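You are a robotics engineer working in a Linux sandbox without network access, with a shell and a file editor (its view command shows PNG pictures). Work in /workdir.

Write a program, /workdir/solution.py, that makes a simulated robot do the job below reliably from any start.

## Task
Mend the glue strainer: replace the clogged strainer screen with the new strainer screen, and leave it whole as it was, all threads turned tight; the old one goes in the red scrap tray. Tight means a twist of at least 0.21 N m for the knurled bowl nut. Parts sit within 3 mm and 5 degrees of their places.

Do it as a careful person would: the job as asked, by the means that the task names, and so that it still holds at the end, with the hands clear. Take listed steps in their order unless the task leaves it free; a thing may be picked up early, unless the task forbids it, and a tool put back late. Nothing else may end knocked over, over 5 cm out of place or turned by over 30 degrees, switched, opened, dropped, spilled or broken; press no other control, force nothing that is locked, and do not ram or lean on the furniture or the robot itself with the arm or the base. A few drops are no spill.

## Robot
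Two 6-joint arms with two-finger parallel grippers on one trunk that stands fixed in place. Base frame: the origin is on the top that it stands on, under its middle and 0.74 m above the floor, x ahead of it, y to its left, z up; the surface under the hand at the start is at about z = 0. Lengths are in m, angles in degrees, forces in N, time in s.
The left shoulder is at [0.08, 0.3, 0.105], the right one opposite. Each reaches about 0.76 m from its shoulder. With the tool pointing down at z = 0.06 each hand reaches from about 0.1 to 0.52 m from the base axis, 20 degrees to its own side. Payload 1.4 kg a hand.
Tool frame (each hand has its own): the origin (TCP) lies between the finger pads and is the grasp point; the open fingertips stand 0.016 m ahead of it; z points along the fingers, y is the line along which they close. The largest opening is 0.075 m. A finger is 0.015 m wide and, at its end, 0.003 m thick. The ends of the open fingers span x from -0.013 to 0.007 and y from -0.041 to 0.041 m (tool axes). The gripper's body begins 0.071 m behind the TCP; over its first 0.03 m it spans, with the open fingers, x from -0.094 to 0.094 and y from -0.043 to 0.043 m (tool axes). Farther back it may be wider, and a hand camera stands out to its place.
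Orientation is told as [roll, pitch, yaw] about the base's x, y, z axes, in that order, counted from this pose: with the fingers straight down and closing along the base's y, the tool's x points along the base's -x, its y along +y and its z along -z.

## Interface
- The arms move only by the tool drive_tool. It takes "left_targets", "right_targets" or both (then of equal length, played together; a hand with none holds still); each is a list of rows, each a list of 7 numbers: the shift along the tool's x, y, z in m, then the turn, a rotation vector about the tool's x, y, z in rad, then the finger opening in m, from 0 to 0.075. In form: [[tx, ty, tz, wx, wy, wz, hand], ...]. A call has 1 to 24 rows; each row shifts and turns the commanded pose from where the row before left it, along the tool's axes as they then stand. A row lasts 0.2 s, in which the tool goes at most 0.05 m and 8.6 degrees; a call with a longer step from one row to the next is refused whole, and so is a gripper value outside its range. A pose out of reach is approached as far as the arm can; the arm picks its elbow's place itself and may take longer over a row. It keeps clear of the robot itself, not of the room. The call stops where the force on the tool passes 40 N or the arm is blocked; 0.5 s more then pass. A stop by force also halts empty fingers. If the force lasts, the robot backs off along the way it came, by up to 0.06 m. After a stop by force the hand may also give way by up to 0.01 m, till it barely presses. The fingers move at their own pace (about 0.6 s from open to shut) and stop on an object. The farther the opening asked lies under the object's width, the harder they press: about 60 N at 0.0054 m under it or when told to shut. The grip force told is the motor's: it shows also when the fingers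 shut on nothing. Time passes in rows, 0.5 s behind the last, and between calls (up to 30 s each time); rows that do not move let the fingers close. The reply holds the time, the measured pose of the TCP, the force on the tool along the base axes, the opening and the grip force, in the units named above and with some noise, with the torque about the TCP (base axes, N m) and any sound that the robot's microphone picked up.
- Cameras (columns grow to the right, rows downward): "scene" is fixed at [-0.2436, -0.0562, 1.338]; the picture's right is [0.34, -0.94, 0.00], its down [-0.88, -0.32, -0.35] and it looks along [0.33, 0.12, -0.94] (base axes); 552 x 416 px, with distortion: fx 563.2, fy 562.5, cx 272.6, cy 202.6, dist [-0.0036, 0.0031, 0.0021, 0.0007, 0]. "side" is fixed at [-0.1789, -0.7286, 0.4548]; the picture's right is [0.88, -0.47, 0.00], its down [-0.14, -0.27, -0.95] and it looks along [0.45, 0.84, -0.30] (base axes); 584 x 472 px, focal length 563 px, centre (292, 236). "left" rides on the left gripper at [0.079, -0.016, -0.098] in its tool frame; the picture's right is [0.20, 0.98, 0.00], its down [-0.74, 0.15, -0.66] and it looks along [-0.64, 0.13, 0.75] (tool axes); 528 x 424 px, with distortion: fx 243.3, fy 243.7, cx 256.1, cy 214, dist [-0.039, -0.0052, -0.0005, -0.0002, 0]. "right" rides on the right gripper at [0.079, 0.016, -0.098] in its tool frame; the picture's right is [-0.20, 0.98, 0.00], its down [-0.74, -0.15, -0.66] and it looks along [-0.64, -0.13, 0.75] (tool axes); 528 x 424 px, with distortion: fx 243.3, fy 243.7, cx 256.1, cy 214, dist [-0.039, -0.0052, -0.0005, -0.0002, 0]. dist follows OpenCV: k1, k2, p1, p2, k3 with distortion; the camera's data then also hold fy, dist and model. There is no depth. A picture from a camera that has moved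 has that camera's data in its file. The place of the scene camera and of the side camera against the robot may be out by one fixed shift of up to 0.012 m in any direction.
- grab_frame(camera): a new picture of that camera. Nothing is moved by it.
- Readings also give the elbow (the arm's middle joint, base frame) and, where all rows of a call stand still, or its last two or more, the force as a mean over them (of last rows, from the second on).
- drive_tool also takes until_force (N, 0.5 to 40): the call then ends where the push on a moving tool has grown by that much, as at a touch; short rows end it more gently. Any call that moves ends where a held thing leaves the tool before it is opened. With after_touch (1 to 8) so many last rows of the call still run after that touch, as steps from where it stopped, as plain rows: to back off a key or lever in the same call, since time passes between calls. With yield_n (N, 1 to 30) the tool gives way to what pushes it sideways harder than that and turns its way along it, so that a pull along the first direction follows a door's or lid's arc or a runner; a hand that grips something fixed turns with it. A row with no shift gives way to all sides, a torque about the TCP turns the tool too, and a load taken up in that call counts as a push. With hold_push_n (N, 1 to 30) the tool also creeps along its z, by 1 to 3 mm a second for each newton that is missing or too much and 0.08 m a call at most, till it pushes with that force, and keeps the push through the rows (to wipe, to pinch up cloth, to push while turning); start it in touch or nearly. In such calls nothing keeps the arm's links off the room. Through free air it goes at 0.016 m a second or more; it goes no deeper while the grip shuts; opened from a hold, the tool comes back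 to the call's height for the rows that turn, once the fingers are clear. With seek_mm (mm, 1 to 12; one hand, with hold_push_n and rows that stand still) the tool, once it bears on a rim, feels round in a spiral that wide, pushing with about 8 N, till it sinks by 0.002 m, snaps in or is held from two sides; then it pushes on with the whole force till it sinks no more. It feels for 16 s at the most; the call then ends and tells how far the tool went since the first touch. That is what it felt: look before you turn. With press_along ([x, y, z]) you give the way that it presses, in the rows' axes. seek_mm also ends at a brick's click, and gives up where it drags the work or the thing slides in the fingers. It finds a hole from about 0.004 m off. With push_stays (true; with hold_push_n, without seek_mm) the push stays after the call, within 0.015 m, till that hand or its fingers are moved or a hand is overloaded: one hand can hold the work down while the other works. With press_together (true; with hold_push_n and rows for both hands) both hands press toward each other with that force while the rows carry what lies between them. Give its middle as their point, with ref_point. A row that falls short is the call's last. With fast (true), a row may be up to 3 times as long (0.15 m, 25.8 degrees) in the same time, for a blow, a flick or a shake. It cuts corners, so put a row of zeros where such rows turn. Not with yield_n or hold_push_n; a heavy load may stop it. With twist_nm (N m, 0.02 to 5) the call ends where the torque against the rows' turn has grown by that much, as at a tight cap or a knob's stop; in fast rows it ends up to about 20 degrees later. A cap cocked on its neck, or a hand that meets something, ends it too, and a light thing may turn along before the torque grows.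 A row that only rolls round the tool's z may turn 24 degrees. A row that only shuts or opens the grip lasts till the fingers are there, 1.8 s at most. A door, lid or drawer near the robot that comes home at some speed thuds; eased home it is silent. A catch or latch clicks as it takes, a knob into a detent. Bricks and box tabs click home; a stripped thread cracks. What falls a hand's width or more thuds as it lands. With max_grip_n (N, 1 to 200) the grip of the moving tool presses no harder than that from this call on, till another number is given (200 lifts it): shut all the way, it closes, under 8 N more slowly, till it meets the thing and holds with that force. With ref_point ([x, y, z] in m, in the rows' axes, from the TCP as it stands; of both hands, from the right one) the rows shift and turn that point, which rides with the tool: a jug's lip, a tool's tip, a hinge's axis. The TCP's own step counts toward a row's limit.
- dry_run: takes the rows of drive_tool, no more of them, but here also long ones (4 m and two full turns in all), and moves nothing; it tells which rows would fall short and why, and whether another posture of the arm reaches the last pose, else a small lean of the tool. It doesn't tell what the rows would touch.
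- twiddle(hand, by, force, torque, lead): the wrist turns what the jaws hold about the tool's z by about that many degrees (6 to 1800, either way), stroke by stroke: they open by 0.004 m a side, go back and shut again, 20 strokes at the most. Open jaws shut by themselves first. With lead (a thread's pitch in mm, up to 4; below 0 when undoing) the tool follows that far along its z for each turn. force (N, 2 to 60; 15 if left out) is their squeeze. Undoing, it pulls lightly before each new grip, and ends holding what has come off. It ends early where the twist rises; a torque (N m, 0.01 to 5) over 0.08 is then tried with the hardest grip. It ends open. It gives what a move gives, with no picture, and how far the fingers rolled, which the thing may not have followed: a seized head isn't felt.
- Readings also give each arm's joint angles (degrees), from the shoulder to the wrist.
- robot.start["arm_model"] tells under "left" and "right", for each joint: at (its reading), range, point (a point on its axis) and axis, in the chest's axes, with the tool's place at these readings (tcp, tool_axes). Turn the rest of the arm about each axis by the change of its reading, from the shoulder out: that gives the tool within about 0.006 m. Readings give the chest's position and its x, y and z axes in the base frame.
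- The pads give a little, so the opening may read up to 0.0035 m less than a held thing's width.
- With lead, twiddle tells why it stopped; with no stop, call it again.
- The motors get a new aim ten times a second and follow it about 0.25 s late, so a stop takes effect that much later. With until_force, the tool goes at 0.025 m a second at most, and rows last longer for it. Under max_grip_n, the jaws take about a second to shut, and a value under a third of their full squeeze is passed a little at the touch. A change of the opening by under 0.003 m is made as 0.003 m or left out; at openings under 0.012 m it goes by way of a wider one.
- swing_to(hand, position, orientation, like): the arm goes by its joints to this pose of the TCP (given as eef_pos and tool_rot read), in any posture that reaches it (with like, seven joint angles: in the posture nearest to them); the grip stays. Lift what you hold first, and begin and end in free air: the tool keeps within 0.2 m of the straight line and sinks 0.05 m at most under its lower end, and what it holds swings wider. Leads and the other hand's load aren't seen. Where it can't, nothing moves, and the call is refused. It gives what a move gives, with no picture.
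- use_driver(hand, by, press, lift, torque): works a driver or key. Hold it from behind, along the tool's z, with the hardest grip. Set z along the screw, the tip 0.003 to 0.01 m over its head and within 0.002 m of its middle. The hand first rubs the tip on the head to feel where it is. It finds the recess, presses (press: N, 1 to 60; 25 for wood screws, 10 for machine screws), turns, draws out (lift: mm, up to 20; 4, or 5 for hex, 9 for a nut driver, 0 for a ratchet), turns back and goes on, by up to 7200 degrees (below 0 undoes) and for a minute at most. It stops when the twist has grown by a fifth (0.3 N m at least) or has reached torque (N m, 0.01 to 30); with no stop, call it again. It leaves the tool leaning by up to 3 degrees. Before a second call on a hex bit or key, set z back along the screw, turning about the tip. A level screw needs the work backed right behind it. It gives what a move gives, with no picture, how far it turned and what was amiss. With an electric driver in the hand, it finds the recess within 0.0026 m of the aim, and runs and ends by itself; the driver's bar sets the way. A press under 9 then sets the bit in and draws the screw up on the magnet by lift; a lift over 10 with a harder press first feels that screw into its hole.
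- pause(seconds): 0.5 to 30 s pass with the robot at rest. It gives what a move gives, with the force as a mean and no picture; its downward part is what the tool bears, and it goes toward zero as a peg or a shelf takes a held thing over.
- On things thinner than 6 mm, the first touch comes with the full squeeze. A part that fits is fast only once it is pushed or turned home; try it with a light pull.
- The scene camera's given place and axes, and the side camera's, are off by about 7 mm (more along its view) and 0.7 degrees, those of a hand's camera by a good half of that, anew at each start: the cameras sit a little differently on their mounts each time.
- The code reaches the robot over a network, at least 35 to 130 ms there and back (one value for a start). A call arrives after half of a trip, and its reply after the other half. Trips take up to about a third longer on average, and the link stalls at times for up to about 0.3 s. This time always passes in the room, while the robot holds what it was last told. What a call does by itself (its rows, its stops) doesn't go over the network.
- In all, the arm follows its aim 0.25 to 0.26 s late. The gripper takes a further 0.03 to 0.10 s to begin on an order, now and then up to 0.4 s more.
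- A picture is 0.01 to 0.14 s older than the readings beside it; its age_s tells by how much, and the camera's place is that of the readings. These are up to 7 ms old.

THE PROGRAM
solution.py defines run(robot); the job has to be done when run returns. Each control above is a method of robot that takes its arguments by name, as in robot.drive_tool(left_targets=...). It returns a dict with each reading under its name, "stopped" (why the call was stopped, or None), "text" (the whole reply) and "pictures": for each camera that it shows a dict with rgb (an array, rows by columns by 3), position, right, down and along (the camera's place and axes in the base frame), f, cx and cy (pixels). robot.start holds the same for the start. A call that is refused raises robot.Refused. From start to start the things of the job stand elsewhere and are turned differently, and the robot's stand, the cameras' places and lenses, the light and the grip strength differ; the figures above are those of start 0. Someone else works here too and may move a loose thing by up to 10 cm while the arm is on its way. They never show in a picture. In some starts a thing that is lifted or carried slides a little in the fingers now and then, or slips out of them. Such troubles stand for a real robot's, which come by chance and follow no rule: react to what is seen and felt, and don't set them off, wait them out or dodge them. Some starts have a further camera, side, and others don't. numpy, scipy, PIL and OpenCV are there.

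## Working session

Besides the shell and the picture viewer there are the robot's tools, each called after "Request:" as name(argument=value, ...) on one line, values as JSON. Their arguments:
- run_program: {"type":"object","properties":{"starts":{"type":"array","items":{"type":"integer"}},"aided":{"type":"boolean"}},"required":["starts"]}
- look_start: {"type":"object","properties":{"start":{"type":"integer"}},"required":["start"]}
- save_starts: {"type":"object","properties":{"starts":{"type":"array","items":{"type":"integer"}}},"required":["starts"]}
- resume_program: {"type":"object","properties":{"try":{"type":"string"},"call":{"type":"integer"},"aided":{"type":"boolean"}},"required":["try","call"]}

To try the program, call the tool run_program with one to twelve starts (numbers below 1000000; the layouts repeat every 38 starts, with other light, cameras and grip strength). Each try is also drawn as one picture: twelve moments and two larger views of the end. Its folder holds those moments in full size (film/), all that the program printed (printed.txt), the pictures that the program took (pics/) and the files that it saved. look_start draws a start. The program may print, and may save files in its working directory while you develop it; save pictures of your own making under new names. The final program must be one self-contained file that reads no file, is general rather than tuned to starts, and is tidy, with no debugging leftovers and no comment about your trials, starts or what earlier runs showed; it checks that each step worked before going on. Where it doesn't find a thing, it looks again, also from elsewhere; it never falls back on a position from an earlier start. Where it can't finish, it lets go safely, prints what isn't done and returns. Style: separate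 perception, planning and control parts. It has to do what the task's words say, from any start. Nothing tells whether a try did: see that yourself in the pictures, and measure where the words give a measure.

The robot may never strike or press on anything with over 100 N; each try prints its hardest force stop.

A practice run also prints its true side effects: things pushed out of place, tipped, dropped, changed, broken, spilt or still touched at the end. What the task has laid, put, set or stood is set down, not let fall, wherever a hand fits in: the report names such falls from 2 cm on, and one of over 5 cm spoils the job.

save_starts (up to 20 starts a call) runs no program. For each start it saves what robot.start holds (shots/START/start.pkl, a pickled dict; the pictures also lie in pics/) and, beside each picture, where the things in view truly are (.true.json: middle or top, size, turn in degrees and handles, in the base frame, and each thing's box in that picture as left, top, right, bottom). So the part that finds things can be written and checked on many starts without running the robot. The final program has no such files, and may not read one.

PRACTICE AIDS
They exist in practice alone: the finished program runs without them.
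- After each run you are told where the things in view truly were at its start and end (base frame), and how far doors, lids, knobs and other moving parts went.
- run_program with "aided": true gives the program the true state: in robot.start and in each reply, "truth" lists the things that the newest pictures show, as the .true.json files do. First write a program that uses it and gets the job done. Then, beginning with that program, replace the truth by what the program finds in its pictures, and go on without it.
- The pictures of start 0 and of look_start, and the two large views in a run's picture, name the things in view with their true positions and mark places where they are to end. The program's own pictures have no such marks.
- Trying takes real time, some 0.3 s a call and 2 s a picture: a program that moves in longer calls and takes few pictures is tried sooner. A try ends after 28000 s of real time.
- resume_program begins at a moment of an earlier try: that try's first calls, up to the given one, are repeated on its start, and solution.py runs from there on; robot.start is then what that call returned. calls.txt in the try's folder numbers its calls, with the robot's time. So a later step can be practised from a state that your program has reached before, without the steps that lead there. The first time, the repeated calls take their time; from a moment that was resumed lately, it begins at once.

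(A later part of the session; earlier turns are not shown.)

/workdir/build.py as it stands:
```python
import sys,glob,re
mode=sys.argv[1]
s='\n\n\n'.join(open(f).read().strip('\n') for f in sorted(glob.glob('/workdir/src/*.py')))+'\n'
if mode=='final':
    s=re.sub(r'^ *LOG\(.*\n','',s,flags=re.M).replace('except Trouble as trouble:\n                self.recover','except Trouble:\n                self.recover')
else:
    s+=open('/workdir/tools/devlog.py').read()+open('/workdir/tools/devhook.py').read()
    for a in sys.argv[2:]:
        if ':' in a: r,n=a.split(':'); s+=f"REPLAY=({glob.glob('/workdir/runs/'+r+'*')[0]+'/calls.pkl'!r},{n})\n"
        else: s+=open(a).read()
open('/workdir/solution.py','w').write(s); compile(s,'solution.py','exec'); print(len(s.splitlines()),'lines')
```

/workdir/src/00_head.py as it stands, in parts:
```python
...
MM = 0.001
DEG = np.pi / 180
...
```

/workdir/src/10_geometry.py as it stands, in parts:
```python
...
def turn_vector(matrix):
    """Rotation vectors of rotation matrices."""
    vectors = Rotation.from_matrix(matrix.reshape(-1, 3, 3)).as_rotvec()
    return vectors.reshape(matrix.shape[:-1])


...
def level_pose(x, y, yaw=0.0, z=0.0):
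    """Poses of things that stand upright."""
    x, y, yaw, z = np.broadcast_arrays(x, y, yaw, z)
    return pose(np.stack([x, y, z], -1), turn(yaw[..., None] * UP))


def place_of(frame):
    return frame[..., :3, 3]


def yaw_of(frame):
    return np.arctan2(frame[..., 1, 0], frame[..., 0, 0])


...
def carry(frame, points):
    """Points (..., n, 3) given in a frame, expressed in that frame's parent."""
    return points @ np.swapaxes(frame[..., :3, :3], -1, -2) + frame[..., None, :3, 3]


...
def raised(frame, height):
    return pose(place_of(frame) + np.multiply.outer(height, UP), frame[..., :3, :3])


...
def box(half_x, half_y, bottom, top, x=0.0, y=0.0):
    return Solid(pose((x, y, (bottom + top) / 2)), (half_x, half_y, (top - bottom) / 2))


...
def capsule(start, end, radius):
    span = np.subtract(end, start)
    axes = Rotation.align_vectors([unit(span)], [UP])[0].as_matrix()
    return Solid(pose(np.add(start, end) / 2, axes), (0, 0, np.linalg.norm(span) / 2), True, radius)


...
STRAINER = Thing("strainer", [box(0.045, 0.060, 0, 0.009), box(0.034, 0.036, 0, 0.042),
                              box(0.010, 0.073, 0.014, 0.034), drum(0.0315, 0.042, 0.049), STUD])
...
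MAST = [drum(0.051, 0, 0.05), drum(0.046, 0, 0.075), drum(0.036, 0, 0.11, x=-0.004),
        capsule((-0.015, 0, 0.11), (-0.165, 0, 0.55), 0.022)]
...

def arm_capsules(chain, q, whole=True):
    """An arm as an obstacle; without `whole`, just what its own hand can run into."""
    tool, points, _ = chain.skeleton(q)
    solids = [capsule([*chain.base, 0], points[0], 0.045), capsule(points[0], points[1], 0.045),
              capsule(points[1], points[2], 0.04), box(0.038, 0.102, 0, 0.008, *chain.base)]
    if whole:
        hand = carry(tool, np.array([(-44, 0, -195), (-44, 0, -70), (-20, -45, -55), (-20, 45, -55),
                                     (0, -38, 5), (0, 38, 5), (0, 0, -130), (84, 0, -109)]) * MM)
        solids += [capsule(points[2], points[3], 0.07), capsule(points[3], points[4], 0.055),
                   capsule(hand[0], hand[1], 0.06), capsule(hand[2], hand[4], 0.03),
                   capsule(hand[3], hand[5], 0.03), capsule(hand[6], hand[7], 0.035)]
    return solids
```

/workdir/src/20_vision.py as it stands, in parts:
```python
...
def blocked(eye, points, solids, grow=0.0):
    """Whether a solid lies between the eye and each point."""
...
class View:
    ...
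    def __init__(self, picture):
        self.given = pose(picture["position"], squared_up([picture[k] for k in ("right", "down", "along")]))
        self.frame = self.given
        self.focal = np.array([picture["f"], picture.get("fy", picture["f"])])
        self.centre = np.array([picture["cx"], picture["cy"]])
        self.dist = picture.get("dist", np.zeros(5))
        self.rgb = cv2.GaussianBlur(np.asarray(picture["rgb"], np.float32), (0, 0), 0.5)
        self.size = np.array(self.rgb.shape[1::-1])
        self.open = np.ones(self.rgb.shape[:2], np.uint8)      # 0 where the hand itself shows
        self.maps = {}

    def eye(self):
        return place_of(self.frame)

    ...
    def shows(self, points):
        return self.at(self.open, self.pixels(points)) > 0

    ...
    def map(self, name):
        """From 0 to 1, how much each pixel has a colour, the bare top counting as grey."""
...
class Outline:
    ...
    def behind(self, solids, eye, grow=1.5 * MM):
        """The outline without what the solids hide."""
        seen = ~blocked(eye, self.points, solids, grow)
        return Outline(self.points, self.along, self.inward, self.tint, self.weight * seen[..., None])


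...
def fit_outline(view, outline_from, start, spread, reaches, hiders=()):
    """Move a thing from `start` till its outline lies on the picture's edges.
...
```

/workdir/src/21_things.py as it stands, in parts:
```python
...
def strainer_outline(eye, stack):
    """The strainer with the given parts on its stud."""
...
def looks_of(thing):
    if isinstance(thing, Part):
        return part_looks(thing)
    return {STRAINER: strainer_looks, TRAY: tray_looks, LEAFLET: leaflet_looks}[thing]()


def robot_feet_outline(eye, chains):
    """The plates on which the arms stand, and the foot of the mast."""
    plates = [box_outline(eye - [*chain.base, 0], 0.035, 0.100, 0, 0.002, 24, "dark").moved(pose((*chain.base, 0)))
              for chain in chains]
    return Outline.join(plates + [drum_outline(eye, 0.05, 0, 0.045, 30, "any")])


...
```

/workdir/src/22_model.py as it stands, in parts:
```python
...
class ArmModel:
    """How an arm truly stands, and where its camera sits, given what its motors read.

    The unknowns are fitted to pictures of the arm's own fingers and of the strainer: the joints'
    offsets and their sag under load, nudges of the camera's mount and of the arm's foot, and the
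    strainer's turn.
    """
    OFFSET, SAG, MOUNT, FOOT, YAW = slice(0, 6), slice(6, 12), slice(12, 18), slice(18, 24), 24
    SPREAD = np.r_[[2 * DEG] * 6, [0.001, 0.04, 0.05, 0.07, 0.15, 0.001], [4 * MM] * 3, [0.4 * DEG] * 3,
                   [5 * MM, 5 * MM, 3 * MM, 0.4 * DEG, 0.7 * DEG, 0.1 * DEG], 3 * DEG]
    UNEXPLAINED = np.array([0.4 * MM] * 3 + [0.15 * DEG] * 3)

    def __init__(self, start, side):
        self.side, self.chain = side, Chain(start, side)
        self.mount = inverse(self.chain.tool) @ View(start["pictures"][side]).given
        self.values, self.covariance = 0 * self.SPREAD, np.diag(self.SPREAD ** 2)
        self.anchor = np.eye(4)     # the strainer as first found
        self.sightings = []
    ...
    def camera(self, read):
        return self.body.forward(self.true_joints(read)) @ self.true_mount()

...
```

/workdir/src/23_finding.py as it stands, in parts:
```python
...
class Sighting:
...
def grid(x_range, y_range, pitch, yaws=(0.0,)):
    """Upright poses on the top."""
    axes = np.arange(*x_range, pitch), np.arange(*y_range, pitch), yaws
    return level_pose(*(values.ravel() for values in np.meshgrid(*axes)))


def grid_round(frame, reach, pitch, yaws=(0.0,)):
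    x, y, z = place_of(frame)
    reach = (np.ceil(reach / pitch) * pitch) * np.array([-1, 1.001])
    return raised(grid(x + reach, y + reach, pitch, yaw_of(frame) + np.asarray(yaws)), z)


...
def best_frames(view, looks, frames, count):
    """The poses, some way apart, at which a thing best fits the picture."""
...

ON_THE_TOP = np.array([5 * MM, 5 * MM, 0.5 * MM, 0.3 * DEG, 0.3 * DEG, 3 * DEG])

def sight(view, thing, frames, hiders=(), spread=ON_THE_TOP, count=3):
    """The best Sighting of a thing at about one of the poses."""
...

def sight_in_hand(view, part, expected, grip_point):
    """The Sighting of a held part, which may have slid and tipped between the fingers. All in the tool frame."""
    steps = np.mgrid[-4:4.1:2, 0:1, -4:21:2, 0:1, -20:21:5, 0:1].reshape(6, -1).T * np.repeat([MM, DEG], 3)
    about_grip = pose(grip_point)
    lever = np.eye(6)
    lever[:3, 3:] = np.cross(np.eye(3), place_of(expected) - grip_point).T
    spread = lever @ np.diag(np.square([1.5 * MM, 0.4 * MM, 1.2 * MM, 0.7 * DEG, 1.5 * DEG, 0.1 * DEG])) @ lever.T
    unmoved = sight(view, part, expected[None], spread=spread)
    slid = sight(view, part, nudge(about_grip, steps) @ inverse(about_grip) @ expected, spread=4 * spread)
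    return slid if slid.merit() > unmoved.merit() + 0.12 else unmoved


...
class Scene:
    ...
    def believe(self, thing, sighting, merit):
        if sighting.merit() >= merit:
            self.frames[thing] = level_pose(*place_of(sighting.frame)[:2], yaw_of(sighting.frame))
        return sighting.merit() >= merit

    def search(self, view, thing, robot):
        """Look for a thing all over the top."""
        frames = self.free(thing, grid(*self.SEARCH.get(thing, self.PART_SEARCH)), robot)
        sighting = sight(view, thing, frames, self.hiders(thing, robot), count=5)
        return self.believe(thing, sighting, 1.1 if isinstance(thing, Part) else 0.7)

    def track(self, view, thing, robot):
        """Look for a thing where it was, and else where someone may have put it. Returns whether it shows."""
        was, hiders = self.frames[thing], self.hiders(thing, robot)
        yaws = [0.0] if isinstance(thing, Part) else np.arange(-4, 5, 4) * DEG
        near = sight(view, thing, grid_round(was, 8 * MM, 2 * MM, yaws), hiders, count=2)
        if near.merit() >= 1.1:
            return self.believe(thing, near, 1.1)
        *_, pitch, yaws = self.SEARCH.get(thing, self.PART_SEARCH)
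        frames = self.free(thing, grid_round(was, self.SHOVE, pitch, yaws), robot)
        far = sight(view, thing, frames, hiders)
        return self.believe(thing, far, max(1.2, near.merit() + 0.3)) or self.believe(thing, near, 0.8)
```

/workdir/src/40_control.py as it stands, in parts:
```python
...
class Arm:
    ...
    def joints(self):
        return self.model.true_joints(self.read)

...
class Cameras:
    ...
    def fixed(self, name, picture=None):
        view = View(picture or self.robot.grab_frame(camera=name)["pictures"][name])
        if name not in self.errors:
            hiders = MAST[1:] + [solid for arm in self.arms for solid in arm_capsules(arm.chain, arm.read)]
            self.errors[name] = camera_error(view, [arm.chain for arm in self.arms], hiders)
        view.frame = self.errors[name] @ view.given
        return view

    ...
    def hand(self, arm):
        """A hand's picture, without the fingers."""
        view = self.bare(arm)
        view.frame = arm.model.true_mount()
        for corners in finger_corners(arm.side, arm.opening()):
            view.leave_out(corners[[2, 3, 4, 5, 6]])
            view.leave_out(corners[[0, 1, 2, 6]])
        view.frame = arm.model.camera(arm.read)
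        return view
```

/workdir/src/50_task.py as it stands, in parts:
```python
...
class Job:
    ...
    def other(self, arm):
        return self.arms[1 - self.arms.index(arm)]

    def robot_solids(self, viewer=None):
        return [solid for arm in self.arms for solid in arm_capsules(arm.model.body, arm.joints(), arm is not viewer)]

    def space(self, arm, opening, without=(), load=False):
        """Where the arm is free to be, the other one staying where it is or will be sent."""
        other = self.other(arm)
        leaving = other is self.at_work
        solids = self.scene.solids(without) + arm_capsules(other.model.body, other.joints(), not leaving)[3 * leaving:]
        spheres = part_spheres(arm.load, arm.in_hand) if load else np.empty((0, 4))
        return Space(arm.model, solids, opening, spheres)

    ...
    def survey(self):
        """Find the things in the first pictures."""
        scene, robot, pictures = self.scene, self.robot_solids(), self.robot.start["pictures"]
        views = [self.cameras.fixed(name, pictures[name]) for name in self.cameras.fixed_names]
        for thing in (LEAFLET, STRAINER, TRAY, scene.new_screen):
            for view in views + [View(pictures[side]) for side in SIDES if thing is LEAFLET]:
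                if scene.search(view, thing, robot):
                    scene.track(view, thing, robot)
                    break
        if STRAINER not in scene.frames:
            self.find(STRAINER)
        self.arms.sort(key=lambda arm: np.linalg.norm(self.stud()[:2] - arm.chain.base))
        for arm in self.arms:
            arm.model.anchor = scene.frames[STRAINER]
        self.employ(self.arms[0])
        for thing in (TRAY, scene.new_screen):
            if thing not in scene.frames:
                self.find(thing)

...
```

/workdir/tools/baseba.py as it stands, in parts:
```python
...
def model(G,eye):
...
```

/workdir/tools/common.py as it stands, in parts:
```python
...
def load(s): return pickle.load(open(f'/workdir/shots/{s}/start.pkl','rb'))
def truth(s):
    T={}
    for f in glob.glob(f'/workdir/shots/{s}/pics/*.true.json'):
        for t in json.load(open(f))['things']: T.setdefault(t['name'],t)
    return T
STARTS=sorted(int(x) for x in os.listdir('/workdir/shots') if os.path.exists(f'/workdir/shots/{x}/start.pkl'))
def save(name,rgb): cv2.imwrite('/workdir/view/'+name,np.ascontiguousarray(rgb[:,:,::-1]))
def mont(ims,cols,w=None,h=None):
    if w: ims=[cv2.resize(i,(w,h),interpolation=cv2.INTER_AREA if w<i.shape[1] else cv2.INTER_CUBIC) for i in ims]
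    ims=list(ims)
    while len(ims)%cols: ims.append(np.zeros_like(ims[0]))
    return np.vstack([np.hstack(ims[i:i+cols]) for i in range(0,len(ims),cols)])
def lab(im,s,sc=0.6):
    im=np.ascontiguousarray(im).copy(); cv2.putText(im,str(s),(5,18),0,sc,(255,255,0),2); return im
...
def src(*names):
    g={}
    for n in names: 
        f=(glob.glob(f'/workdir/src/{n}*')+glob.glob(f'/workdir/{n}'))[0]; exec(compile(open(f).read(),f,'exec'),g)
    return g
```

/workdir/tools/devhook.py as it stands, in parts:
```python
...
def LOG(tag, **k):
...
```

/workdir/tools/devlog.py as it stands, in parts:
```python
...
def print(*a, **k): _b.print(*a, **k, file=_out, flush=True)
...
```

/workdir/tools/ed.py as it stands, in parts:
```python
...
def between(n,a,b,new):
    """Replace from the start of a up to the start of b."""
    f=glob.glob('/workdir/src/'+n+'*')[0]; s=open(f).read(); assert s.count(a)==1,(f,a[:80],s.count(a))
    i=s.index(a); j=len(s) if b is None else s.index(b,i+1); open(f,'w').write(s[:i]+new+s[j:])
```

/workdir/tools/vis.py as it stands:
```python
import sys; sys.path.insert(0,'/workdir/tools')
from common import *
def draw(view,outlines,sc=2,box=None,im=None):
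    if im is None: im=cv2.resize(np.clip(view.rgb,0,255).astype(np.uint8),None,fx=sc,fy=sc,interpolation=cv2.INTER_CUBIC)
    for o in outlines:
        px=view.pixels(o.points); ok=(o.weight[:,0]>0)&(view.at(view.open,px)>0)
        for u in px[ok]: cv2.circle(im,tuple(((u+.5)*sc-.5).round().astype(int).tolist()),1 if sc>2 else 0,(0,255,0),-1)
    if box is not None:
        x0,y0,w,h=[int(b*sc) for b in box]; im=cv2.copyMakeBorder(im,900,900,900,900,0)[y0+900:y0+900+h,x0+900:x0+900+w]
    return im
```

View /workdir/view/m.png

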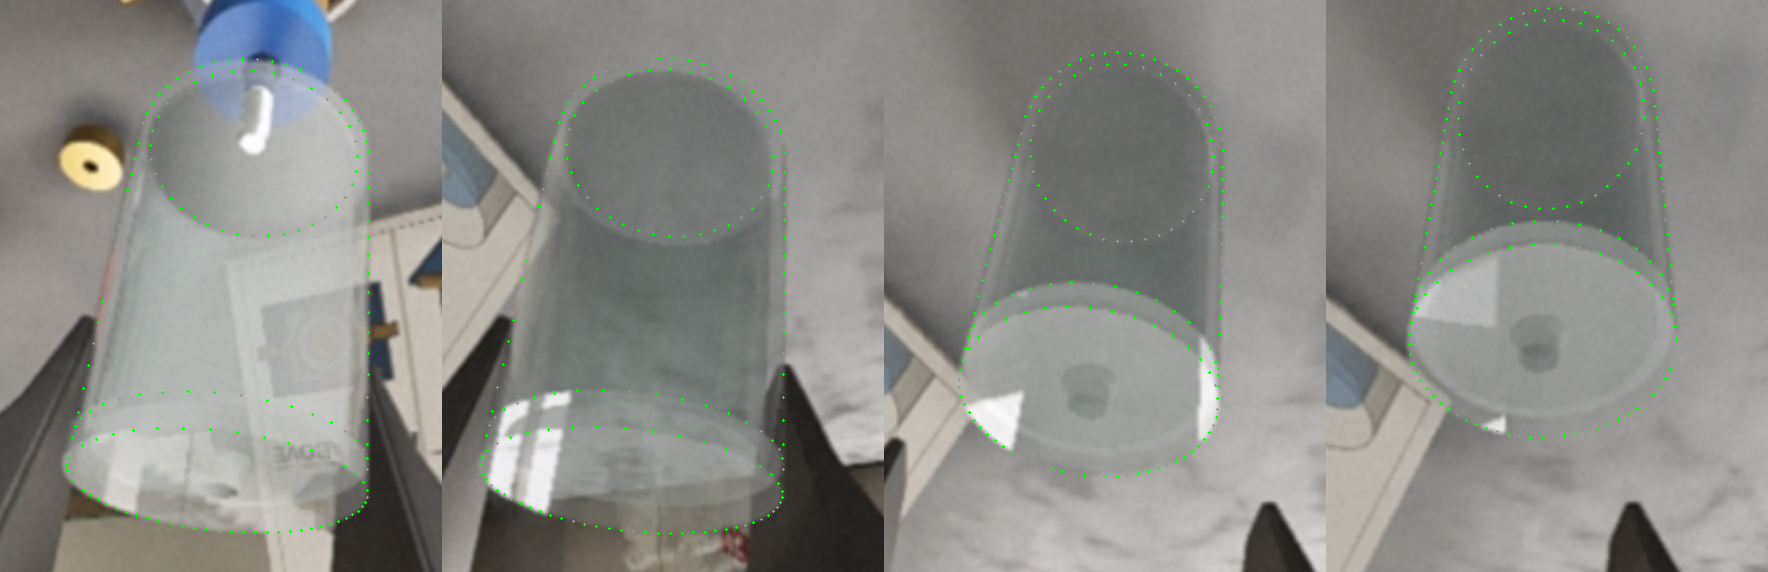

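```bash
cd /workdir && sed -i 's/^BOWL_WALL, BOWL_TOP = .*/BOWL_WALL, BOWL_TOP = 2.5 * MM, 6 * MM/' src/10_geometry.py && cat > /tmp/f2.py <<'E'
import sys; sys.path.insert(0,'/workdir/tools')
from vis import *
g=src('00','10','20','21','22','23','30','40','50'); g['LOG']=lambda *a,**k:None; globals().update(g)
np.set_printoptions(precision=1,suppress=True,linewidth=200)
class R:
    def __init__(s,st): s.start=st
E=[]
for s in STARTS:
    st=load(s); T=truth(s); job=Job(R(st)); sc=job.scene; robot=job.robot_solids()
    v=job.cameras.fixed('scene',st['pictures']['scene'])
    sc.search(v,STRAINER,robot); sc.track(v,STRAINER,robot); F=sc.frames[STRAINER]
    t=T['clogged strainer screen'] if 'clogged strainer screen' in T else T['knurled bowl nut']
    fit=fit_outline(v,lambda eye: strainer_outline(eye,sc.stack),F,ON_THE_TOP,(2,2,2),robot)
    b=np.array(t['centre'][:2]); base=np.array([.08,.3*np.sign(b[1])]); r=b-base
    e=place_of(F)[:2]-b; e2=place_of(fit.frame)[:2]-b
    print(s,b,t['yaw'],e*1e3,'%.1f'%(yaw_of(F)/DEG),'|',e2*1e3,'%.1f'%(yaw_of(fit.frame)/DEG),'%.2f'%fit.matched,'cam',turn_vector(job.cameras.errors['scene'][:3,:3])/DEG)
    E.append([*e*1e3,yaw_of(F)/DEG,*e2*1e3,yaw_of(fit.frame)/DEG])
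print(np.mean(E,0),np.std(E,0))
E
OMP_NUM_THREADS=1 python /tmp/f2.py
```

```text
0 [0.2 0.1] -90.0 [ 22.2 -14.6] -0.8 | [ 22.5 -14.4] -1.0 0.88 cam [-0.4 -0.5 -0.2]
1 [0.2 0.1] -90.0 [7.2 8.5] -0.1 | [7.2 9.9] 0.0 0.89 cam [-0.5 -0.1 -0.7]
2 [0.2 0.1] -90.0 [1.1 1.1] -0.3 | [1.7 1.3] 0.2 0.92 cam [ 0.1  0.4 -0. ]
3 [0.1 0.1] -90.0 [-0.8 -1. ] 0.2 | [-0.4 -0.4] -0.5 0.84 cam [-0.5  0.9  0. ]
4 [0.2 0.1] -90.0 [ 6.9 -5.2] 0.5 | [ 7.3 -5.1] -0.2 0.95 cam [0. 0. 0.]
5 [0.2 0.1] -90.0 [-1.9  1.5] 0.8 | [-1.3  1.7] 0.6 0.93 cam [0.2 0.1 0.1]
6 [ 0.2 -0.1] -90.0 [ 1.2 -4. ] 0.1 | [ 2.  -4.3] -0.8 0.68 cam [0.6 0.3 0. ]
7 [0.2 0.1] -90.0 [-9.  -7.7] -0.3 | [-8.6 -6.5] -0.2 0.90 cam [-0.6 -0.1 -0.2]
9 [0.2 0.1] -90.0 [-4.8 -5.7] 0.2 | [-4.5 -4.8] 0.6 0.85 cam [-0.6 -0.1 -0.7]
10 [0.2 0.1] -90.0 [-0.4  2.3] 1.3 | [-0.2  2.3] 0.3 0.97 cam [-0.6  0.  -0.2]
11 [0.2 0.1] -90.0 [-0.3 -0.6] -0.0 | [ 0.4 -0.5] 0.3 0.94 cam [ 0.1 -0.1  0. ]
12 [0.2 0.1] -90.0 [-1.5 -0.3] -0.6 | [-0.7  0. ] 0.0 0.93 cam [ 0.1  0.8 -0.2]
13 [0.2 0.1] -90.0 [ 2.8 -1.3] -0.4 | [ 3.2 -0.7] -0.8 0.86 cam [0.2 0.1 0.1]
14 [0.2 0.1] -90.0 [-2.1 -1.3] 0.5 | [-1.8 -0.6] 0.6 0.90 cam [-0.5  0.2 -0.1]
15 [0.2 0.1] -90.0 [-3.3  1.8] 1.0 | [-2.7  1.5] -0.1 0.88 cam [-0.9  0.4 -0.2]
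16 [0.2 0.1] -90.0 [-4.7 -1.9] 1.1 | [-4.2 -2.4] -0.0 0.89 cam [0.1 0.6 0.1]
17 [0.2 0.1] -90.0 [-2.2 -0. ] 0.2 | [-1.5  0.1] 0.4 0.96 cam [0.3 0.2 0. ]
18 [0.2 0.1] -90.0 [-1.  -0.1] -0.2 | [-0.4  0.3] 0.2 0.87 cam [-0.1 -0.2  0. ]
19 [0.2 0.1] -90.0 [6.1 6.7] 1.3 | [6.7 6.9] 1.7 0.57 cam [0.4 0.1 0.4]
20 [ 0.2 -0.1] -90.0 [-12.5  -2.5] 0.7 | [-11.9  -2.6] 0.6 0.92 cam [-0.6  0.  -0.3]
21 [0.2 0.1] -90.0 [-1.9 -2.5] -0.4 | [-1.5 -2.1] -0.4 0.92 cam [-0.1  0.6 -0.1]
22 [0.1 0.1] -90.0 [-7.4 -5.1] 1.0 | [-7.2 -4.5] 0.3 0.89 cam [-0.6 -0.4 -0.2]
23 [0.2 0.1] -90.0 [6.  5.9] -0.1 | [6.8 8. ] 0.2 0.90 cam [ 0.7 -0.4  0. ]
24 [0.2 0.1] -90.0 [-0.4 -0.2] 0.7 | [0.4 0.4] 0.3 0.89 cam [0.  0.6 0. ]
25 [0.2 0.1] -90.0 [1.9 5.7] 0.2 | [3.2 5.8] 0.5 0.91 cam [-0.2 -0.1 -0.1]
26 [0.2 0.1] -90.0 [-1.6 -0.4] -0.1 | [-1.4  0.2] -0.4 0.91 cam [ 0.1  0.1 -0. ]
27 [ 0.2 -0.1] -90.0 [-10.3  -4.3] 0.8 | [-9.7 -4.5] 0.9 0.88 cam [-0.5  0.2 -0.2]
28 [0.2 0.1] -90.0 [ 1.  -2.6] -1.5 | [ 1.7 -2.7] -1.1 0.88 cam [ 0.   0.5 -0.1]
29 [0.2 0.1] -90.0 [-8.8 -9.2] 0.5 | [-8.3 -8.9] 0.2 0.93 cam [-0.6  0.3 -0.2]
30 [0.2 0.1] -90.0 [-1.2 -2.8] 1.0 | [-1.  -2.7] 0.0 0.94 cam [-0.7  0.2 -0.1]
31 [0.2 0.1] -90.0 [ 2.2 -2.7] -0.0 | [ 1.9 -2. ] 0.3 0.92 cam [-0.7 -0.1  0.1]
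32 [0.2 0.1] -90.0 [-10.5  -1.6] 0.6 | [-9.8 -1.3] 0.4 0.89 cam [ 0.6 -0.1  0.2]
33 [0.2 0.1] -90.0 [1.5 1.2] 1.1 | [2.  1.6] 0.8 0.88 cam [ 0.3 -0.2  0.1]
34 [ 0.2 -0.1] -90.0 [2.2 1.2] 0.6 | [3.  1.1] 0.9 0.91 cam [-0.3 -0.3 -0.1]
35 [0.1 0.1] -90.0 [-1.7  1. ] 0.3 | [-1.7  1. ] 0.2 0.90 cam [0.3 0.5 0.1]
36 [0.2 0.1] -90.0 [-3.4  0. ] 0.6 | [-3.3  0.2] 0.2 0.93 cam [0.3 0.3 0.1]
37 [0.2 0.1] -90.0 [-0.1  1.4] -1.0 | [0.2 1.4] -0.4 0.88 cam [ 0.4  0.4 -0. ]
[-0.8 -1.1  0.3 -0.3 -0.7  0.1] [6.  4.3 0.6 6.  4.4 0.5]
```

```bash
cd /workdir && cat /tmp/f1.py | head -60; cat > /tmp/f3.py <<'E'
import sys; sys.path.insert(0,'/workdir/tools')
from vis import *
g=src('00','10','20','21','22','23','30','40','50'); g['LOG']=lambda *a,**k:None; globals().update(g)
np.set_printoptions(precision=1,suppress=True,linewidth=200)
class R:
    def __init__(s,st): s.start=st
ims=[]
for s in map(int,sys.argv[1:]):
    st=load(s); T=truth(s); job=Job(R(st)); sc=job.scene; robot=job.robot_solids()
    v=job.cameras.fixed('scene',st['pictures']['scene'])
    hiders = MAST[1:] + [solid for arm in job.arms for solid in arm_capsules(arm.chain, arm.read)]
    o=robot_feet_outline(v.eye(),[a.chain for a in job.arms]).behind(hiders,v.eye())
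    ims.append(lab(draw(v,[o],1.5),s))
save('m.png',mont(ims,2,828,624))
E
OMP_NUM_THREADS=1 python /tmp/f3.py 0 4 20 29
```

```text
import sys,time; sys.path.insert(0,'/workdir/tools')
from vis import *
globals().update(src('00','10','20','21','22','23')); np.set_printoptions(precision=0,suppress=True,linewidth=200)
stack,new=strainer_parts(); ims=[]
cam=sys.argv[1]
for s in STARTS:
    t0=time.time(); st=load(s); T=truth(s); v=View(st['pictures'][cam]); ch=[Chain(st,h) for h in SIDES]
    arms=[x for c in ch for i,x in enumerate(arm_capsules(c,c.zero)) if i!=3]+MAST[1:]
    E,fit=camera_error(v,ch,arms); v.frame=E@v.given
    c=lambda n:np.array(T[n]['centre'][:2]); t=T['leaflet']; F=level_pose(*t['centre'][:2],(t['yaw']+90)*DEG)@pose((-.0965,0,0))
    L=best_frames([v],leaflet_looks(),grid((.18,.5),(-.35,.4),.008,np.arange(-36,37,3)*DEG),1,0)[0]
    L=sight(v,leaflet_looks(),grid_round(L,.012,.003,np.arange(-3,4)*DEG),count=1); hid=[x.moved(L.frame) for x in LEAFLET_BODY]
    S=sight(v,strainer_looks(),grid((.04,.36),(-.3,.3),.005,np.arange(-12,13,6)*DEG),hid)
    R=sight(v,tray_looks(),grid((0,.42),(-.5,.5),.008,np.arange(0,180,10)*DEG),hid)
    sol=hid+[x.moved(S.frame) for x in STRAINER_BODY+[drum(.027,0,.15)]]+[x.moved(R.frame) for x in TRAY_BODY]+MAST+[x for cc in ch for x in arm_capsules(cc,cc.zero)]
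    fr=grid((-.04,.4),(-.42,.42),.004); fr=fr[np.min([x.distance(place_of(fr)+.01*UP) for x in sol],0)>.008]
    N=sight(v,part_looks(new),fr,hid+arms[:0]+MAST,count=5)
    f=lambda X,p:'%s %.2f %.2f %.2f'%((X.frame[:2,3]-p)*1e3,X.colour,X.in_sight,X.matched) if X else None
    print(s,'reg %.2f %.2f'%(fit.in_sight,fit.matched),'|L',f(L,F[:2,3]),round((yaw_of(L.frame)-yaw_of(F))/DEG),'|S',f(S,c('knurled bowl nut')),'|T',f(R,c('red scrap tray')),round(wrap(2*(yaw_of(R.frame)-T['red scrap tray']['yaw']*DEG))/2/DEG),'|N',f(N,c('new strainer screen')),round(time.time()-t0,1))
```

View /workdir/view/m.png

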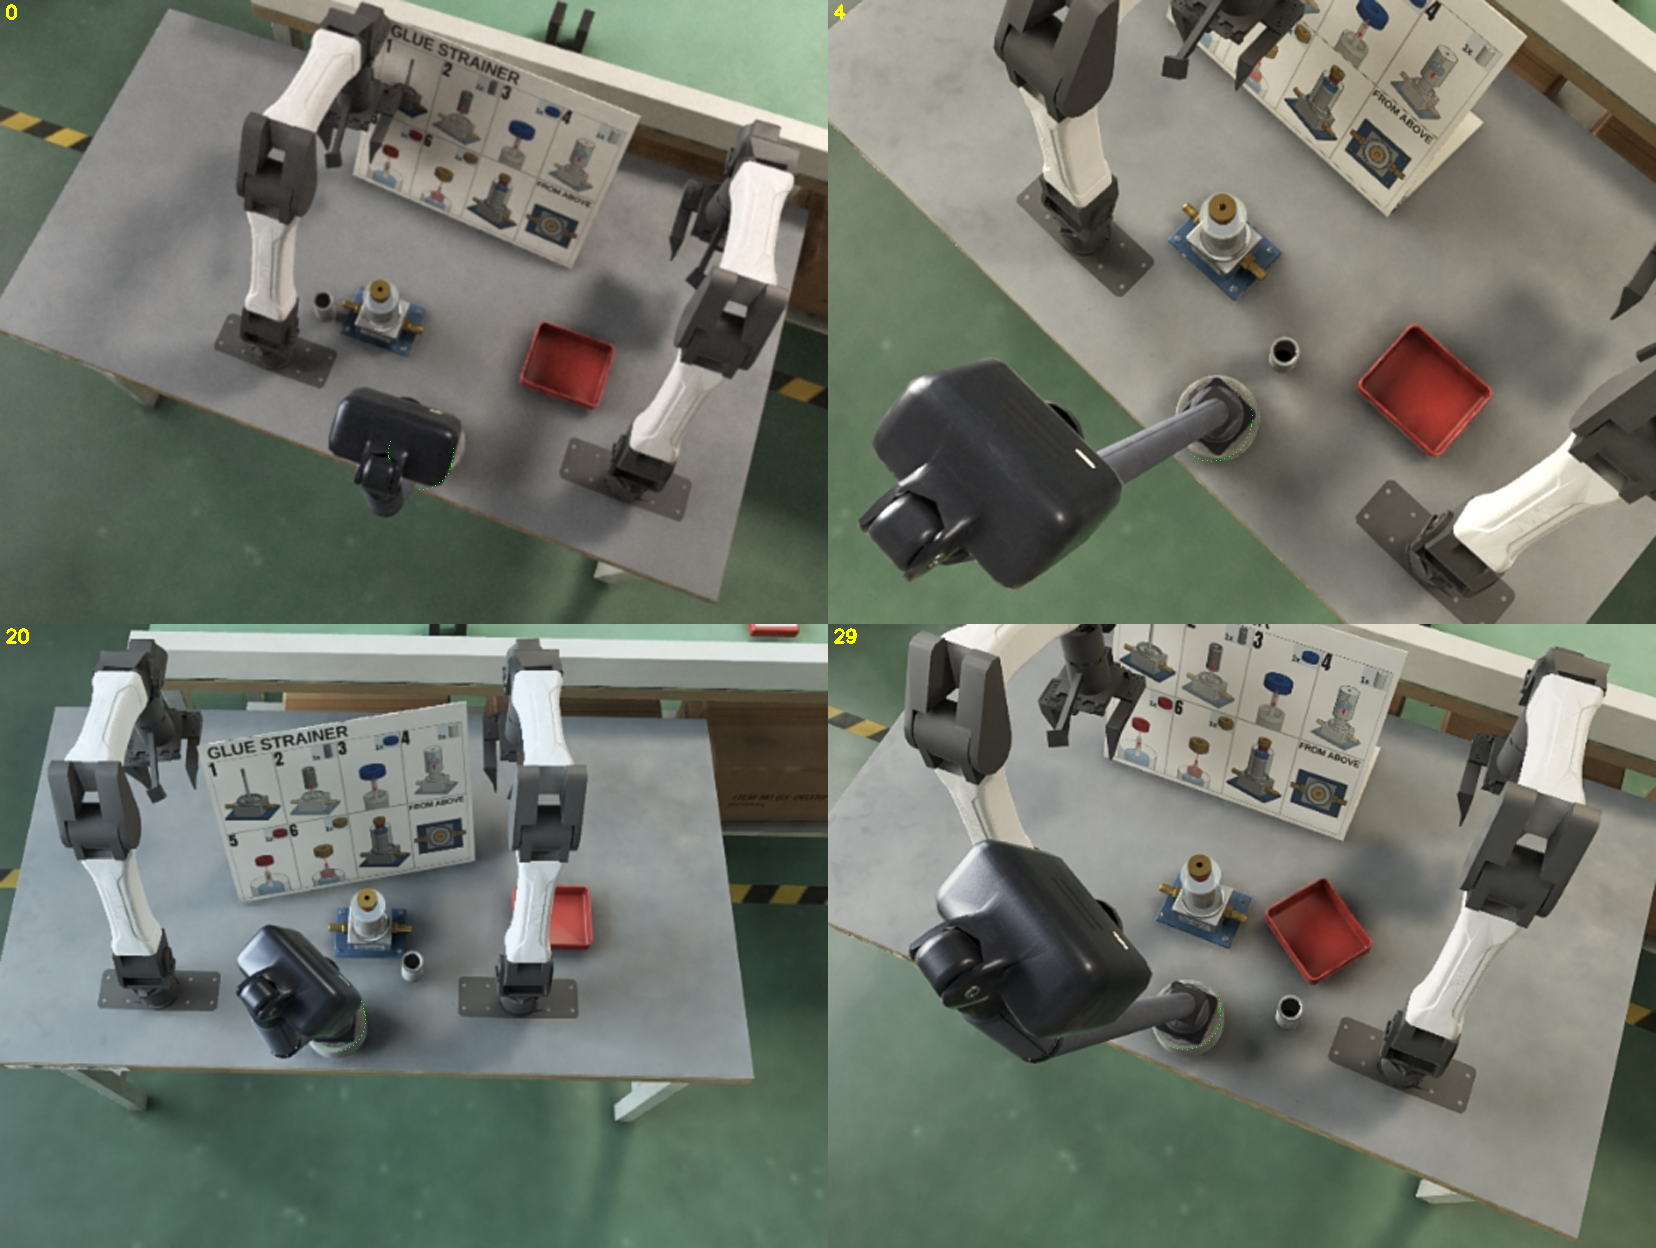

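```bash
cd /workdir && python - <<'E'
import sys; sys.path.insert(0,'tools'); from ed import *
sub('10','''              capsule(points[1], points[2], 0.04), box(0.038, 0.102, 0, 0.008, *chain.base)]''','''              capsule(points[1], points[2], 0.04)]''')
sub('10','''def arm_capsules''','''def foot_plate(chain):
    return box(0.038, 0.102, 0, 0.008, *chain.base)


def arm_capsules''')
sub('50','''        return [solid for arm in self.arms for solid in arm_capsules(arm.model.body, arm.joints(), arm is not viewer)]''',
'''        return [solid for arm in self.arms
                for solid in arm_capsules(arm.model.body, arm.joints(), arm is not viewer) + [foot_plate(arm.chain)]]''')
sub('50','''        leaving = other is self.at_work
        solids = self.scene.solids(without) + arm_capsules(other.model.body, other.joints(), not leaving)[3 * leaving:]
''','''        standing = arm_capsules(other.model.body, other.joints())[:1 if other is self.at_work else None]
        solids = self.scene.solids(without) + standing + [foot_plate(each.chain) for each in self.arms]
''')
sub('22','''[5 * MM, 5 * MM, 3 * MM, 0.4 * DEG, 0.7 * DEG, 0.1 * DEG], 3 * DEG]''','''[3 * MM, 3 * MM, 3 * MM, 0.4 * DEG, 0.7 * DEG, 0.1 * DEG], 0.7 * DEG]''')
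sub('20','''        self.maps = {}

''','''        self.maps = {}
        self.height_doubt = 0.0     # how far the camera's height over the top may be off

''')
sub('40','''        view.frame = arm.model.camera(arm.read)
        return view''','''        view.frame, view.height_doubt = arm.model.camera(arm.read), 2.5 * MM
        return view''')
between('23','ON_THE_TOP =','def sight_in_hand','''def sight(view, thing, frames, hiders=(), spread=None, count=3):
    """The best Sighting of a thing at about one of the poses."""
    looks = looks_of(thing)
    if spread is None:
        lean = 0.3 * DEG + view.height_doubt / 0.2
        spread = [5 * MM, 5 * MM, 0.5 * MM + view.height_doubt, lean, lean, 3 * DEG]
    middles = carry(frames, looks.middle[None])[:, 0]
    frames = frames[view.shows(middles) & ~blocked(view.eye(), middles, hiders)]
    sightings = [Sighting(None, 0, 0, 0)]
    for frame in best_frames(view, looks, frames, count) if len(frames) else []:
        fit = fit_outline(view, looks.outline, frame, spread, (5, 3, 2, 2)[not view.height_doubt:], hiders)
        sightings.append(Sighting(fit.frame, looks.colour(view, fit.frame), fit.in_sight, fit.matched))
    best = max(sightings, key=Sighting.merit)
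    LOG('sight', thing=thing.name, n=len(frames), best=best)
    return best


''')
sub('23','''level_pose(*place_of(sighting.frame)[:2], yaw_of(sighting.frame))''','''level_pose(*place_of(sighting.frame)[:2], yaw_of(sighting.frame), sighting.frame[2, 3])''')
sub('23','''        near = sight(view, thing, grid_round(was, 8 * MM, 2 * MM, yaws), hiders, count=2)
''','''        frames = grid_round(was, 12 * MM, 2 * MM, yaws)
        frames = np.concatenate([raised(frames, height * view.height_doubt) for height in (-1.5, 0, 1.5)])
        near = sight(view, thing, frames, hiders)
''')
sub('23','''    x, y, z = place_of(frame)
    reach = (np.ceil(reach / pitch) * pitch) * np.array([-1, 1.001])
    return raised(grid(x + reach, y + reach, pitch, yaw_of(frame) + np.asarray(yaws)), z)''','''    x, y, _ = place_of(frame)
    reach = (np.ceil(reach / pitch) * pitch) * np.array([-1, 1.001])
    return grid(x + reach, y + reach, pitch, yaw_of(frame) + np.asarray(yaws))''')
sub('50','''        for arm in self.arms:
            arm.model.anchor = scene.frames[STRAINER]
''','''        scene.frames[STRAINER][2, 3] = 0
        for arm in self.arms:
            arm.model.anchor = scene.frames[STRAINER]
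''')
E
sed -i 's/ON_THE_TOP/[.005,.005,.0005,.005,.005,.05]/' /tmp/f2.py; OMP_NUM_THREADS=1 python /tmp/f2.py | cut -c1-110
```

```text
0 [0.2 0.1] -90.0 [-0.6 -0.3] -0.2 | [-0.4 -0.2] -0.4 0.90 cam [0.3 0.3 0.6]
1 [0.2 0.1] -90.0 [-0.4 -1.4] 0.1 | [-0.2 -0.6] 0.1 0.83 cam [-1.  -0.2 -0.5]
2 [0.2 0.1] -90.0 [-1.4 -1.2] -0.4 | [-0.7 -1.1] -0.3 0.93 cam [0.5 0.4 0. ]
3 [0.1 0.1] -90.0 [-0.7 -1.3] -0.1 | [-0.3 -0.6] -0.4 0.85 cam [-0.4  0.8  0.1]
4 [0.2 0.1] -90.0 [-0.9  0.2] 1.2 | [-0.5  0.3] 0.2 0.94 cam [0.1 0.3 0.4]
5 [0.2 0.1] -90.0 [-1.3  0.6] 0.6 | [-0.7  0.8] 0.4 0.93 cam [ 0.4 -0.  -0.2]
6 [ 0.2 -0.1] -90.0 [-1.  -0.8] 0.0 | [-0.8  0. ] 0.4 0.83 cam [1.1 0.5 0.6]
7 [0.2 0.1] -90.0 [-0.6 -0.6] -0.1 | [-0.3  0.3] -0.0 0.90 cam [-0.1 -0.6  0.2]
9 [0.2 0.1] -90.0 [-5.5 -7.3] 0.2 | [-5.2 -6.3] 0.8 0.84 cam [-0.8  0.  -0.7]
10 [0.2 0.1] -90.0 [-0.7  0.1] 1.6 | [-0.6  0.3] 0.3 0.97 cam [-0.4 -0.  -0.3]
11 [0.2 0.1] -90.0 [-1.  -0.2] 0.2 | [-0.3 -0.1] 0.5 0.94 cam [ 0.1 -0.1  0.2]
12 [0.2 0.1] -90.0 [-1.2 -1.1] -0.6 | [-0.5 -0.6] -0.1 0.94 cam [ 0.4  0.7 -0.3]
13 [0.2 0.1] -90.0 [-0.8 -1.7] -0.2 | [-0.5 -1. ] 0.0 0.95 cam [0.4 0.  0.7]
14 [0.2 0.1] -90.0 [-0.9 -1. ] 0.3 | [-0.7 -0.6] 0.3 0.90 cam [-0.1  0.2 -0.4]
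15 [0.2 0.1] -90.0 [-1.   0.1] 0.8 | [-0.4  0.1] -0.1 0.91 cam [-0.8  0.1 -0.1]
16 [0.2 0.1] -90.0 [-0.8  0.1] 1.2 | [-0.4 -0.2] 0.3 0.90 cam [0.1 0.4 0.4]
17 [0.2 0.1] -90.0 [-0.9 -1.1] -0.2 | [-0.2 -0.9] 0.1 0.93 cam [ 0.4  0.  -0.3]
18 [0.2 0.1] -90.0 [-1.2 -0.6] -0.2 | [-0.6 -0.1] 0.2 0.90 cam [-0.1 -0.3  0. ]
19 [0.2 0.1] -90.0 [-0.7 -0.6] -0.5 | [-0.5 -0.2] 0.0 0.59 cam [0.8 0.1 0.2]
20 [ 0.2 -0.1] -90.0 [-0.8  0.1] 0.7 | [-0.4  0.2] 0.6 0.91 cam [-0.3 -0.5 -0.3]
21 [0.2 0.1] -90.0 [-1.1 -0.4] -0.0 | [-0.7 -0.2] -0.0 0.93 cam [0.3 0.5 0.3]
22 [0.1 0.1] -90.0 [-1.1 -1.2] 0.0 | [-0.8 -0.5] 0.0 0.92 cam [-0.1 -0.6 -0.3]
23 [0.2 0.1] -90.0 [-1.1 -1. ] -0.0 | [-0.8 -0.3] 0.5 0.95 cam [ 0.4 -0.4  0.4]
24 [0.2 0.1] -90.0 [-0.9 -0.8] 0.3 | [0. 0.] 0.1 0.89 cam [ 0.2  0.5 -0. ]
25 [0.2 0.1] -90.0 [-0.9 -0.1] 0.7 | [-0.7 -0.1] 0.3 0.96 cam [ 0.2  0.1 -0.3]
26 [0.2 0.1] -90.0 [-0.4 -0.8] -0.2 | [-0.2 -0.3] -0.5 0.91 cam [ 0.5 -0.1 -0.1]
27 [ 0.2 -0.1] -90.0 [-1.   1.7] 0.6 | [-0.6  1.6] 0.5 0.89 cam [ 0.4 -0.3 -0.3]
28 [0.2 0.1] -90.0 [-1.2 -0.4] -0.1 | [-0.6 -0.2] -0.0 0.94 cam [-0.1  0.6  0.8]
29 [0.2 0.1] -90.0 [-1.3  0.4] 0.6 | [-0.8  0.5] 0.3 0.93 cam [-0.2 -0.2  0.2]
30 [0.2 0.1] -90.0 [-0.8  0. ] 1.2 | [-0.6  0.2] 0.2 0.95 cam [-0.5  0.2  0.1]
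31 [0.2 0.1] -90.0 [ 0.1 -1.9] -0.1 | [-0.2 -1.2] 0.7 0.95 cam [-0.5 -0.1  0.5]
32 [0.2 0.1] -90.0 [-0.9 -0.3] 0.1 | [-0.2  0.2] -0.0 0.89 cam [ 0.6 -0.4 -0.2]
33 [0.2 0.1] -90.0 [-0.9 -0.5] 0.2 | [-0.3 -0.2] 0.1 0.92 cam [ 0.2 -0.1 -0.1]
34 [ 0.2 -0.1] -90.0 [-0.8 -0.7] 0.1 | [-0.1 -0.5] 0.2 0.93 cam [-0.1 -0.2 -0.8]
35 [0.1 0.1] -90.0 [-0.7 -0.2] 1.1 | [-0.7  0.3] 0.5 0.90 cam [0.2 0.3 0.5]
36 [0.2 0.1] -90.0 [-0.4 -0.4] 0.8 | [-0.4 -0.2] -0.2 0.94 cam [ 0.5  0.1 -0.2]
37 [0.2 0.1] -90.0 [-1.1 -0.7] -0.2 | [-0.6 -0.2] 0.0 0.92 cam [ 0.5  0.4 -0.2]
[-1.  -0.7  0.3 -0.6 -0.3  0.1] [0.8 1.3 0.5 0.8 1.1 0.3]
```

```bash
cd /workdir && python - <<'E'
import sys; sys.path.insert(0,'tools'); from ed import *
sub('23','''    def search(self, view, thing, robot):''','''    def pin_strainer(self, view, robot):
        """Fix the strainer's pose from all that a fixed camera shows of it."""
        fit = fit_outline(view, lambda eye: strainer_outline(eye, self.stack), self.frames[STRAINER],
                          [5 * MM, 5 * MM, 0.5 * MM, 0.3 * DEG, 0.3 * DEG, 3 * DEG], (2, 2, 2), robot)
        frame = fit.frame if fit.matched > 0.5 else self.frames[STRAINER]
        self.frames[STRAINER] = level_pose(*frame[:2, 3], yaw_of(frame))

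    def search(self, view, thing, robot):''')
sub('50','''        scene.frames[STRAINER][2, 3] = 0
''','''        scene.pin_strainer(views[0], robot)
''')
E
python build.py dev
```

```text
1983 lines
```

Request:
run_program(starts=[4,5,20], aided=true)

```text
start 4: the program ran to its end; ended at 651 s after 368 calls; force stops 0; side effects: none; picture: runs/013_start4/film.png
truly, at the start (base frame, m): new strainer screen middle [0.111, -0.007, 0.031], turned -109.0 degrees; blue screen retainer middle [0.17, 0.15, 0.11], turned -90.0 degrees; clear strainer bowl middle [0.17, 0.15, 0.083], turned -90.0 degrees; red sealing collar middle [0.17, 0.15, 0.128], turned -90.0 degrees; knurled bowl nut middle [0.17, 0.15, 0.142], turned -90.0 degrees; clogged strainer screen middle [0.17, 0.15, 0.073], turned -90.0 degrees; red scrap tray inside top [0.2, -0.16, 0.004], turned -90.0 degrees; leaflet middle [0.448, 0.229, 0.133], turned -92.0 degrees; red scrap tray middle [0.2, -0.16, 0.015], turned -90.0 degrees
truly, at the end (base frame, m): new strainer screen middle [0.17, 0.15, 0.073], turned -42.0 degrees; blue screen retainer middle [0.17, 0.149, 0.11], turned -100.0 degrees; clear strainer bowl middle [0.171, 0.15, 0.083], turned -90.0 degrees; red sealing collar middle [0.17, 0.15, 0.129], turned -80.0 degrees; knurled bowl nut middle [0.17, 0.15, 0.142], turned 66.0 degrees; clogged strainer screen middle [0.198, -0.174, 0.035], turned -128.0 degrees; red scrap tray inside top [0.2, -0.16, 0.004], turned -90.0 degrees; red scrap tray middle [0.2, -0.16, 0.015], turned -90.0 degrees; leaflet middle [0.448, 0.229, 0.133], turned -92.0 degrees
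Done: the strainer has its new screen and is tight; the old screen is in the tray. | troubles 0

start 5: the program ran to its end; ended at 666 s after 354 calls; force stops 0; side effects: none; picture: runs/013_start5/film.png
truly, at the start (base frame, m): new strainer screen middle [0.086, 0.079, 0.031], turned 58.0 degrees; blue screen retainer middle [0.17, 0.1, 0.11], turned -90.0 degrees; clear strainer bowl middle [0.17, 0.1, 0.083], turned -90.0 degrees; red sealing collar middle [0.17, 0.1, 0.128], turned -90.0 degrees; knurled bowl nut middle [0.17, 0.1, 0.142], turned -90.0 degrees; clogged strainer screen middle [0.17, 0.1, 0.073], turned -90.0 degrees; red scrap tray inside top [0.167, -0.095, 0.004], turned 148.0 degrees; leaflet middle [0.442, 0.181, 0.133], turned -69.0 degrees; red scrap tray middle [0.167, -0.095, 0.015], turned 148.0 degrees; ink cartridge middle [0.77, -0.05, 0.098], turned -90.0 degrees
truly, at the end (base frame, m): new strainer screen middle [0.17, 0.1, 0.073], turned 54.0 degrees; blue screen retainer middle [0.17, 0.1, 0.11], turned -91.0 degrees; clear strainer bowl middle [0.171, 0.099, 0.083], turned -90.0 degrees; red sealing collar middle [0.17, 0.1, 0.129], turned -113.0 degrees; knurled bowl nut middle [0.17, 0.1, 0.142], turned 27.0 degrees; clogged strainer screen middle [0.166, -0.098, 0.035], turned -105.0 degrees; red scrap tray inside top [0.167, -0.095, 0.004], turned 148.0 degrees; leaflet middle [0.442, 0.181, 0.133], turned -69.0 degrees
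Done: the strainer has its new screen and is tight; the old screen is in the tray. | troubles 0

start 20: the program ran to its end; ended at 798 s after 507 calls; force stops 0; side effects: strainer nut on the floor; picture: runs/013_start20/film.png
truly, at the start (base frame, m): new strainer screen middle [0.099, -0.122, 0.031], turned -78.0 degrees; blue screen retainer middle [0.17, -0.05, 0.11], turned -90.0 degrees; clear strainer bowl middle [0.17, -0.05, 0.083], turned -90.0 degrees; red sealing collar middle [0.17, -0.05, 0.128], turned -90.0 degrees; knurled bowl nut middle [0.17, -0.05, 0.142], turned -90.0 degrees; clogged strainer screen middle [0.17, -0.05, 0.073], turned -90.0 degrees; red scrap tray inside top [0.2, -0.36, 0.004], turned -90.0 degrees; red scrap tray middle [0.2, -0.36, 0.015], turned -90.0 degrees; leaflet middle [0.359, -0.004, 0.133], turned -78.0 degrees; ink cartridge middle [0.77, -0.2, 0.098], turned -90.0 degrees; ink cartridge middle [0.77, -0.15, 0.098], turned -90.0 degrees
truly, at the end (base frame, m): new strainer screen middle [0.17, -0.05, 0.073], turned -56.0 degrees; blue screen retainer middle [0.17, -0.05, 0.11], turned -88.0 degrees; clear strainer bowl middle [0.17, -0.05, 0.083], turned -89.0 degrees; red sealing collar middle [0.171, -0.05, 0.129], turned -175.0 degrees; knurled bowl nut middle [-0.459, -7.463, -0.724], turned 91.0 degrees; clogged strainer screen middle [0.202, -0.37, 0.035], turned 142.0 degrees; red scrap tray inside top [0.2, -0.36, 0.004], turned -90.0 degrees; red scrap tray middle [0.2, -0.36, 0.015], turned -90.0 degrees
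Stopped: the nut is not where it was. Not done: nut onto the stud | troubles 7
```

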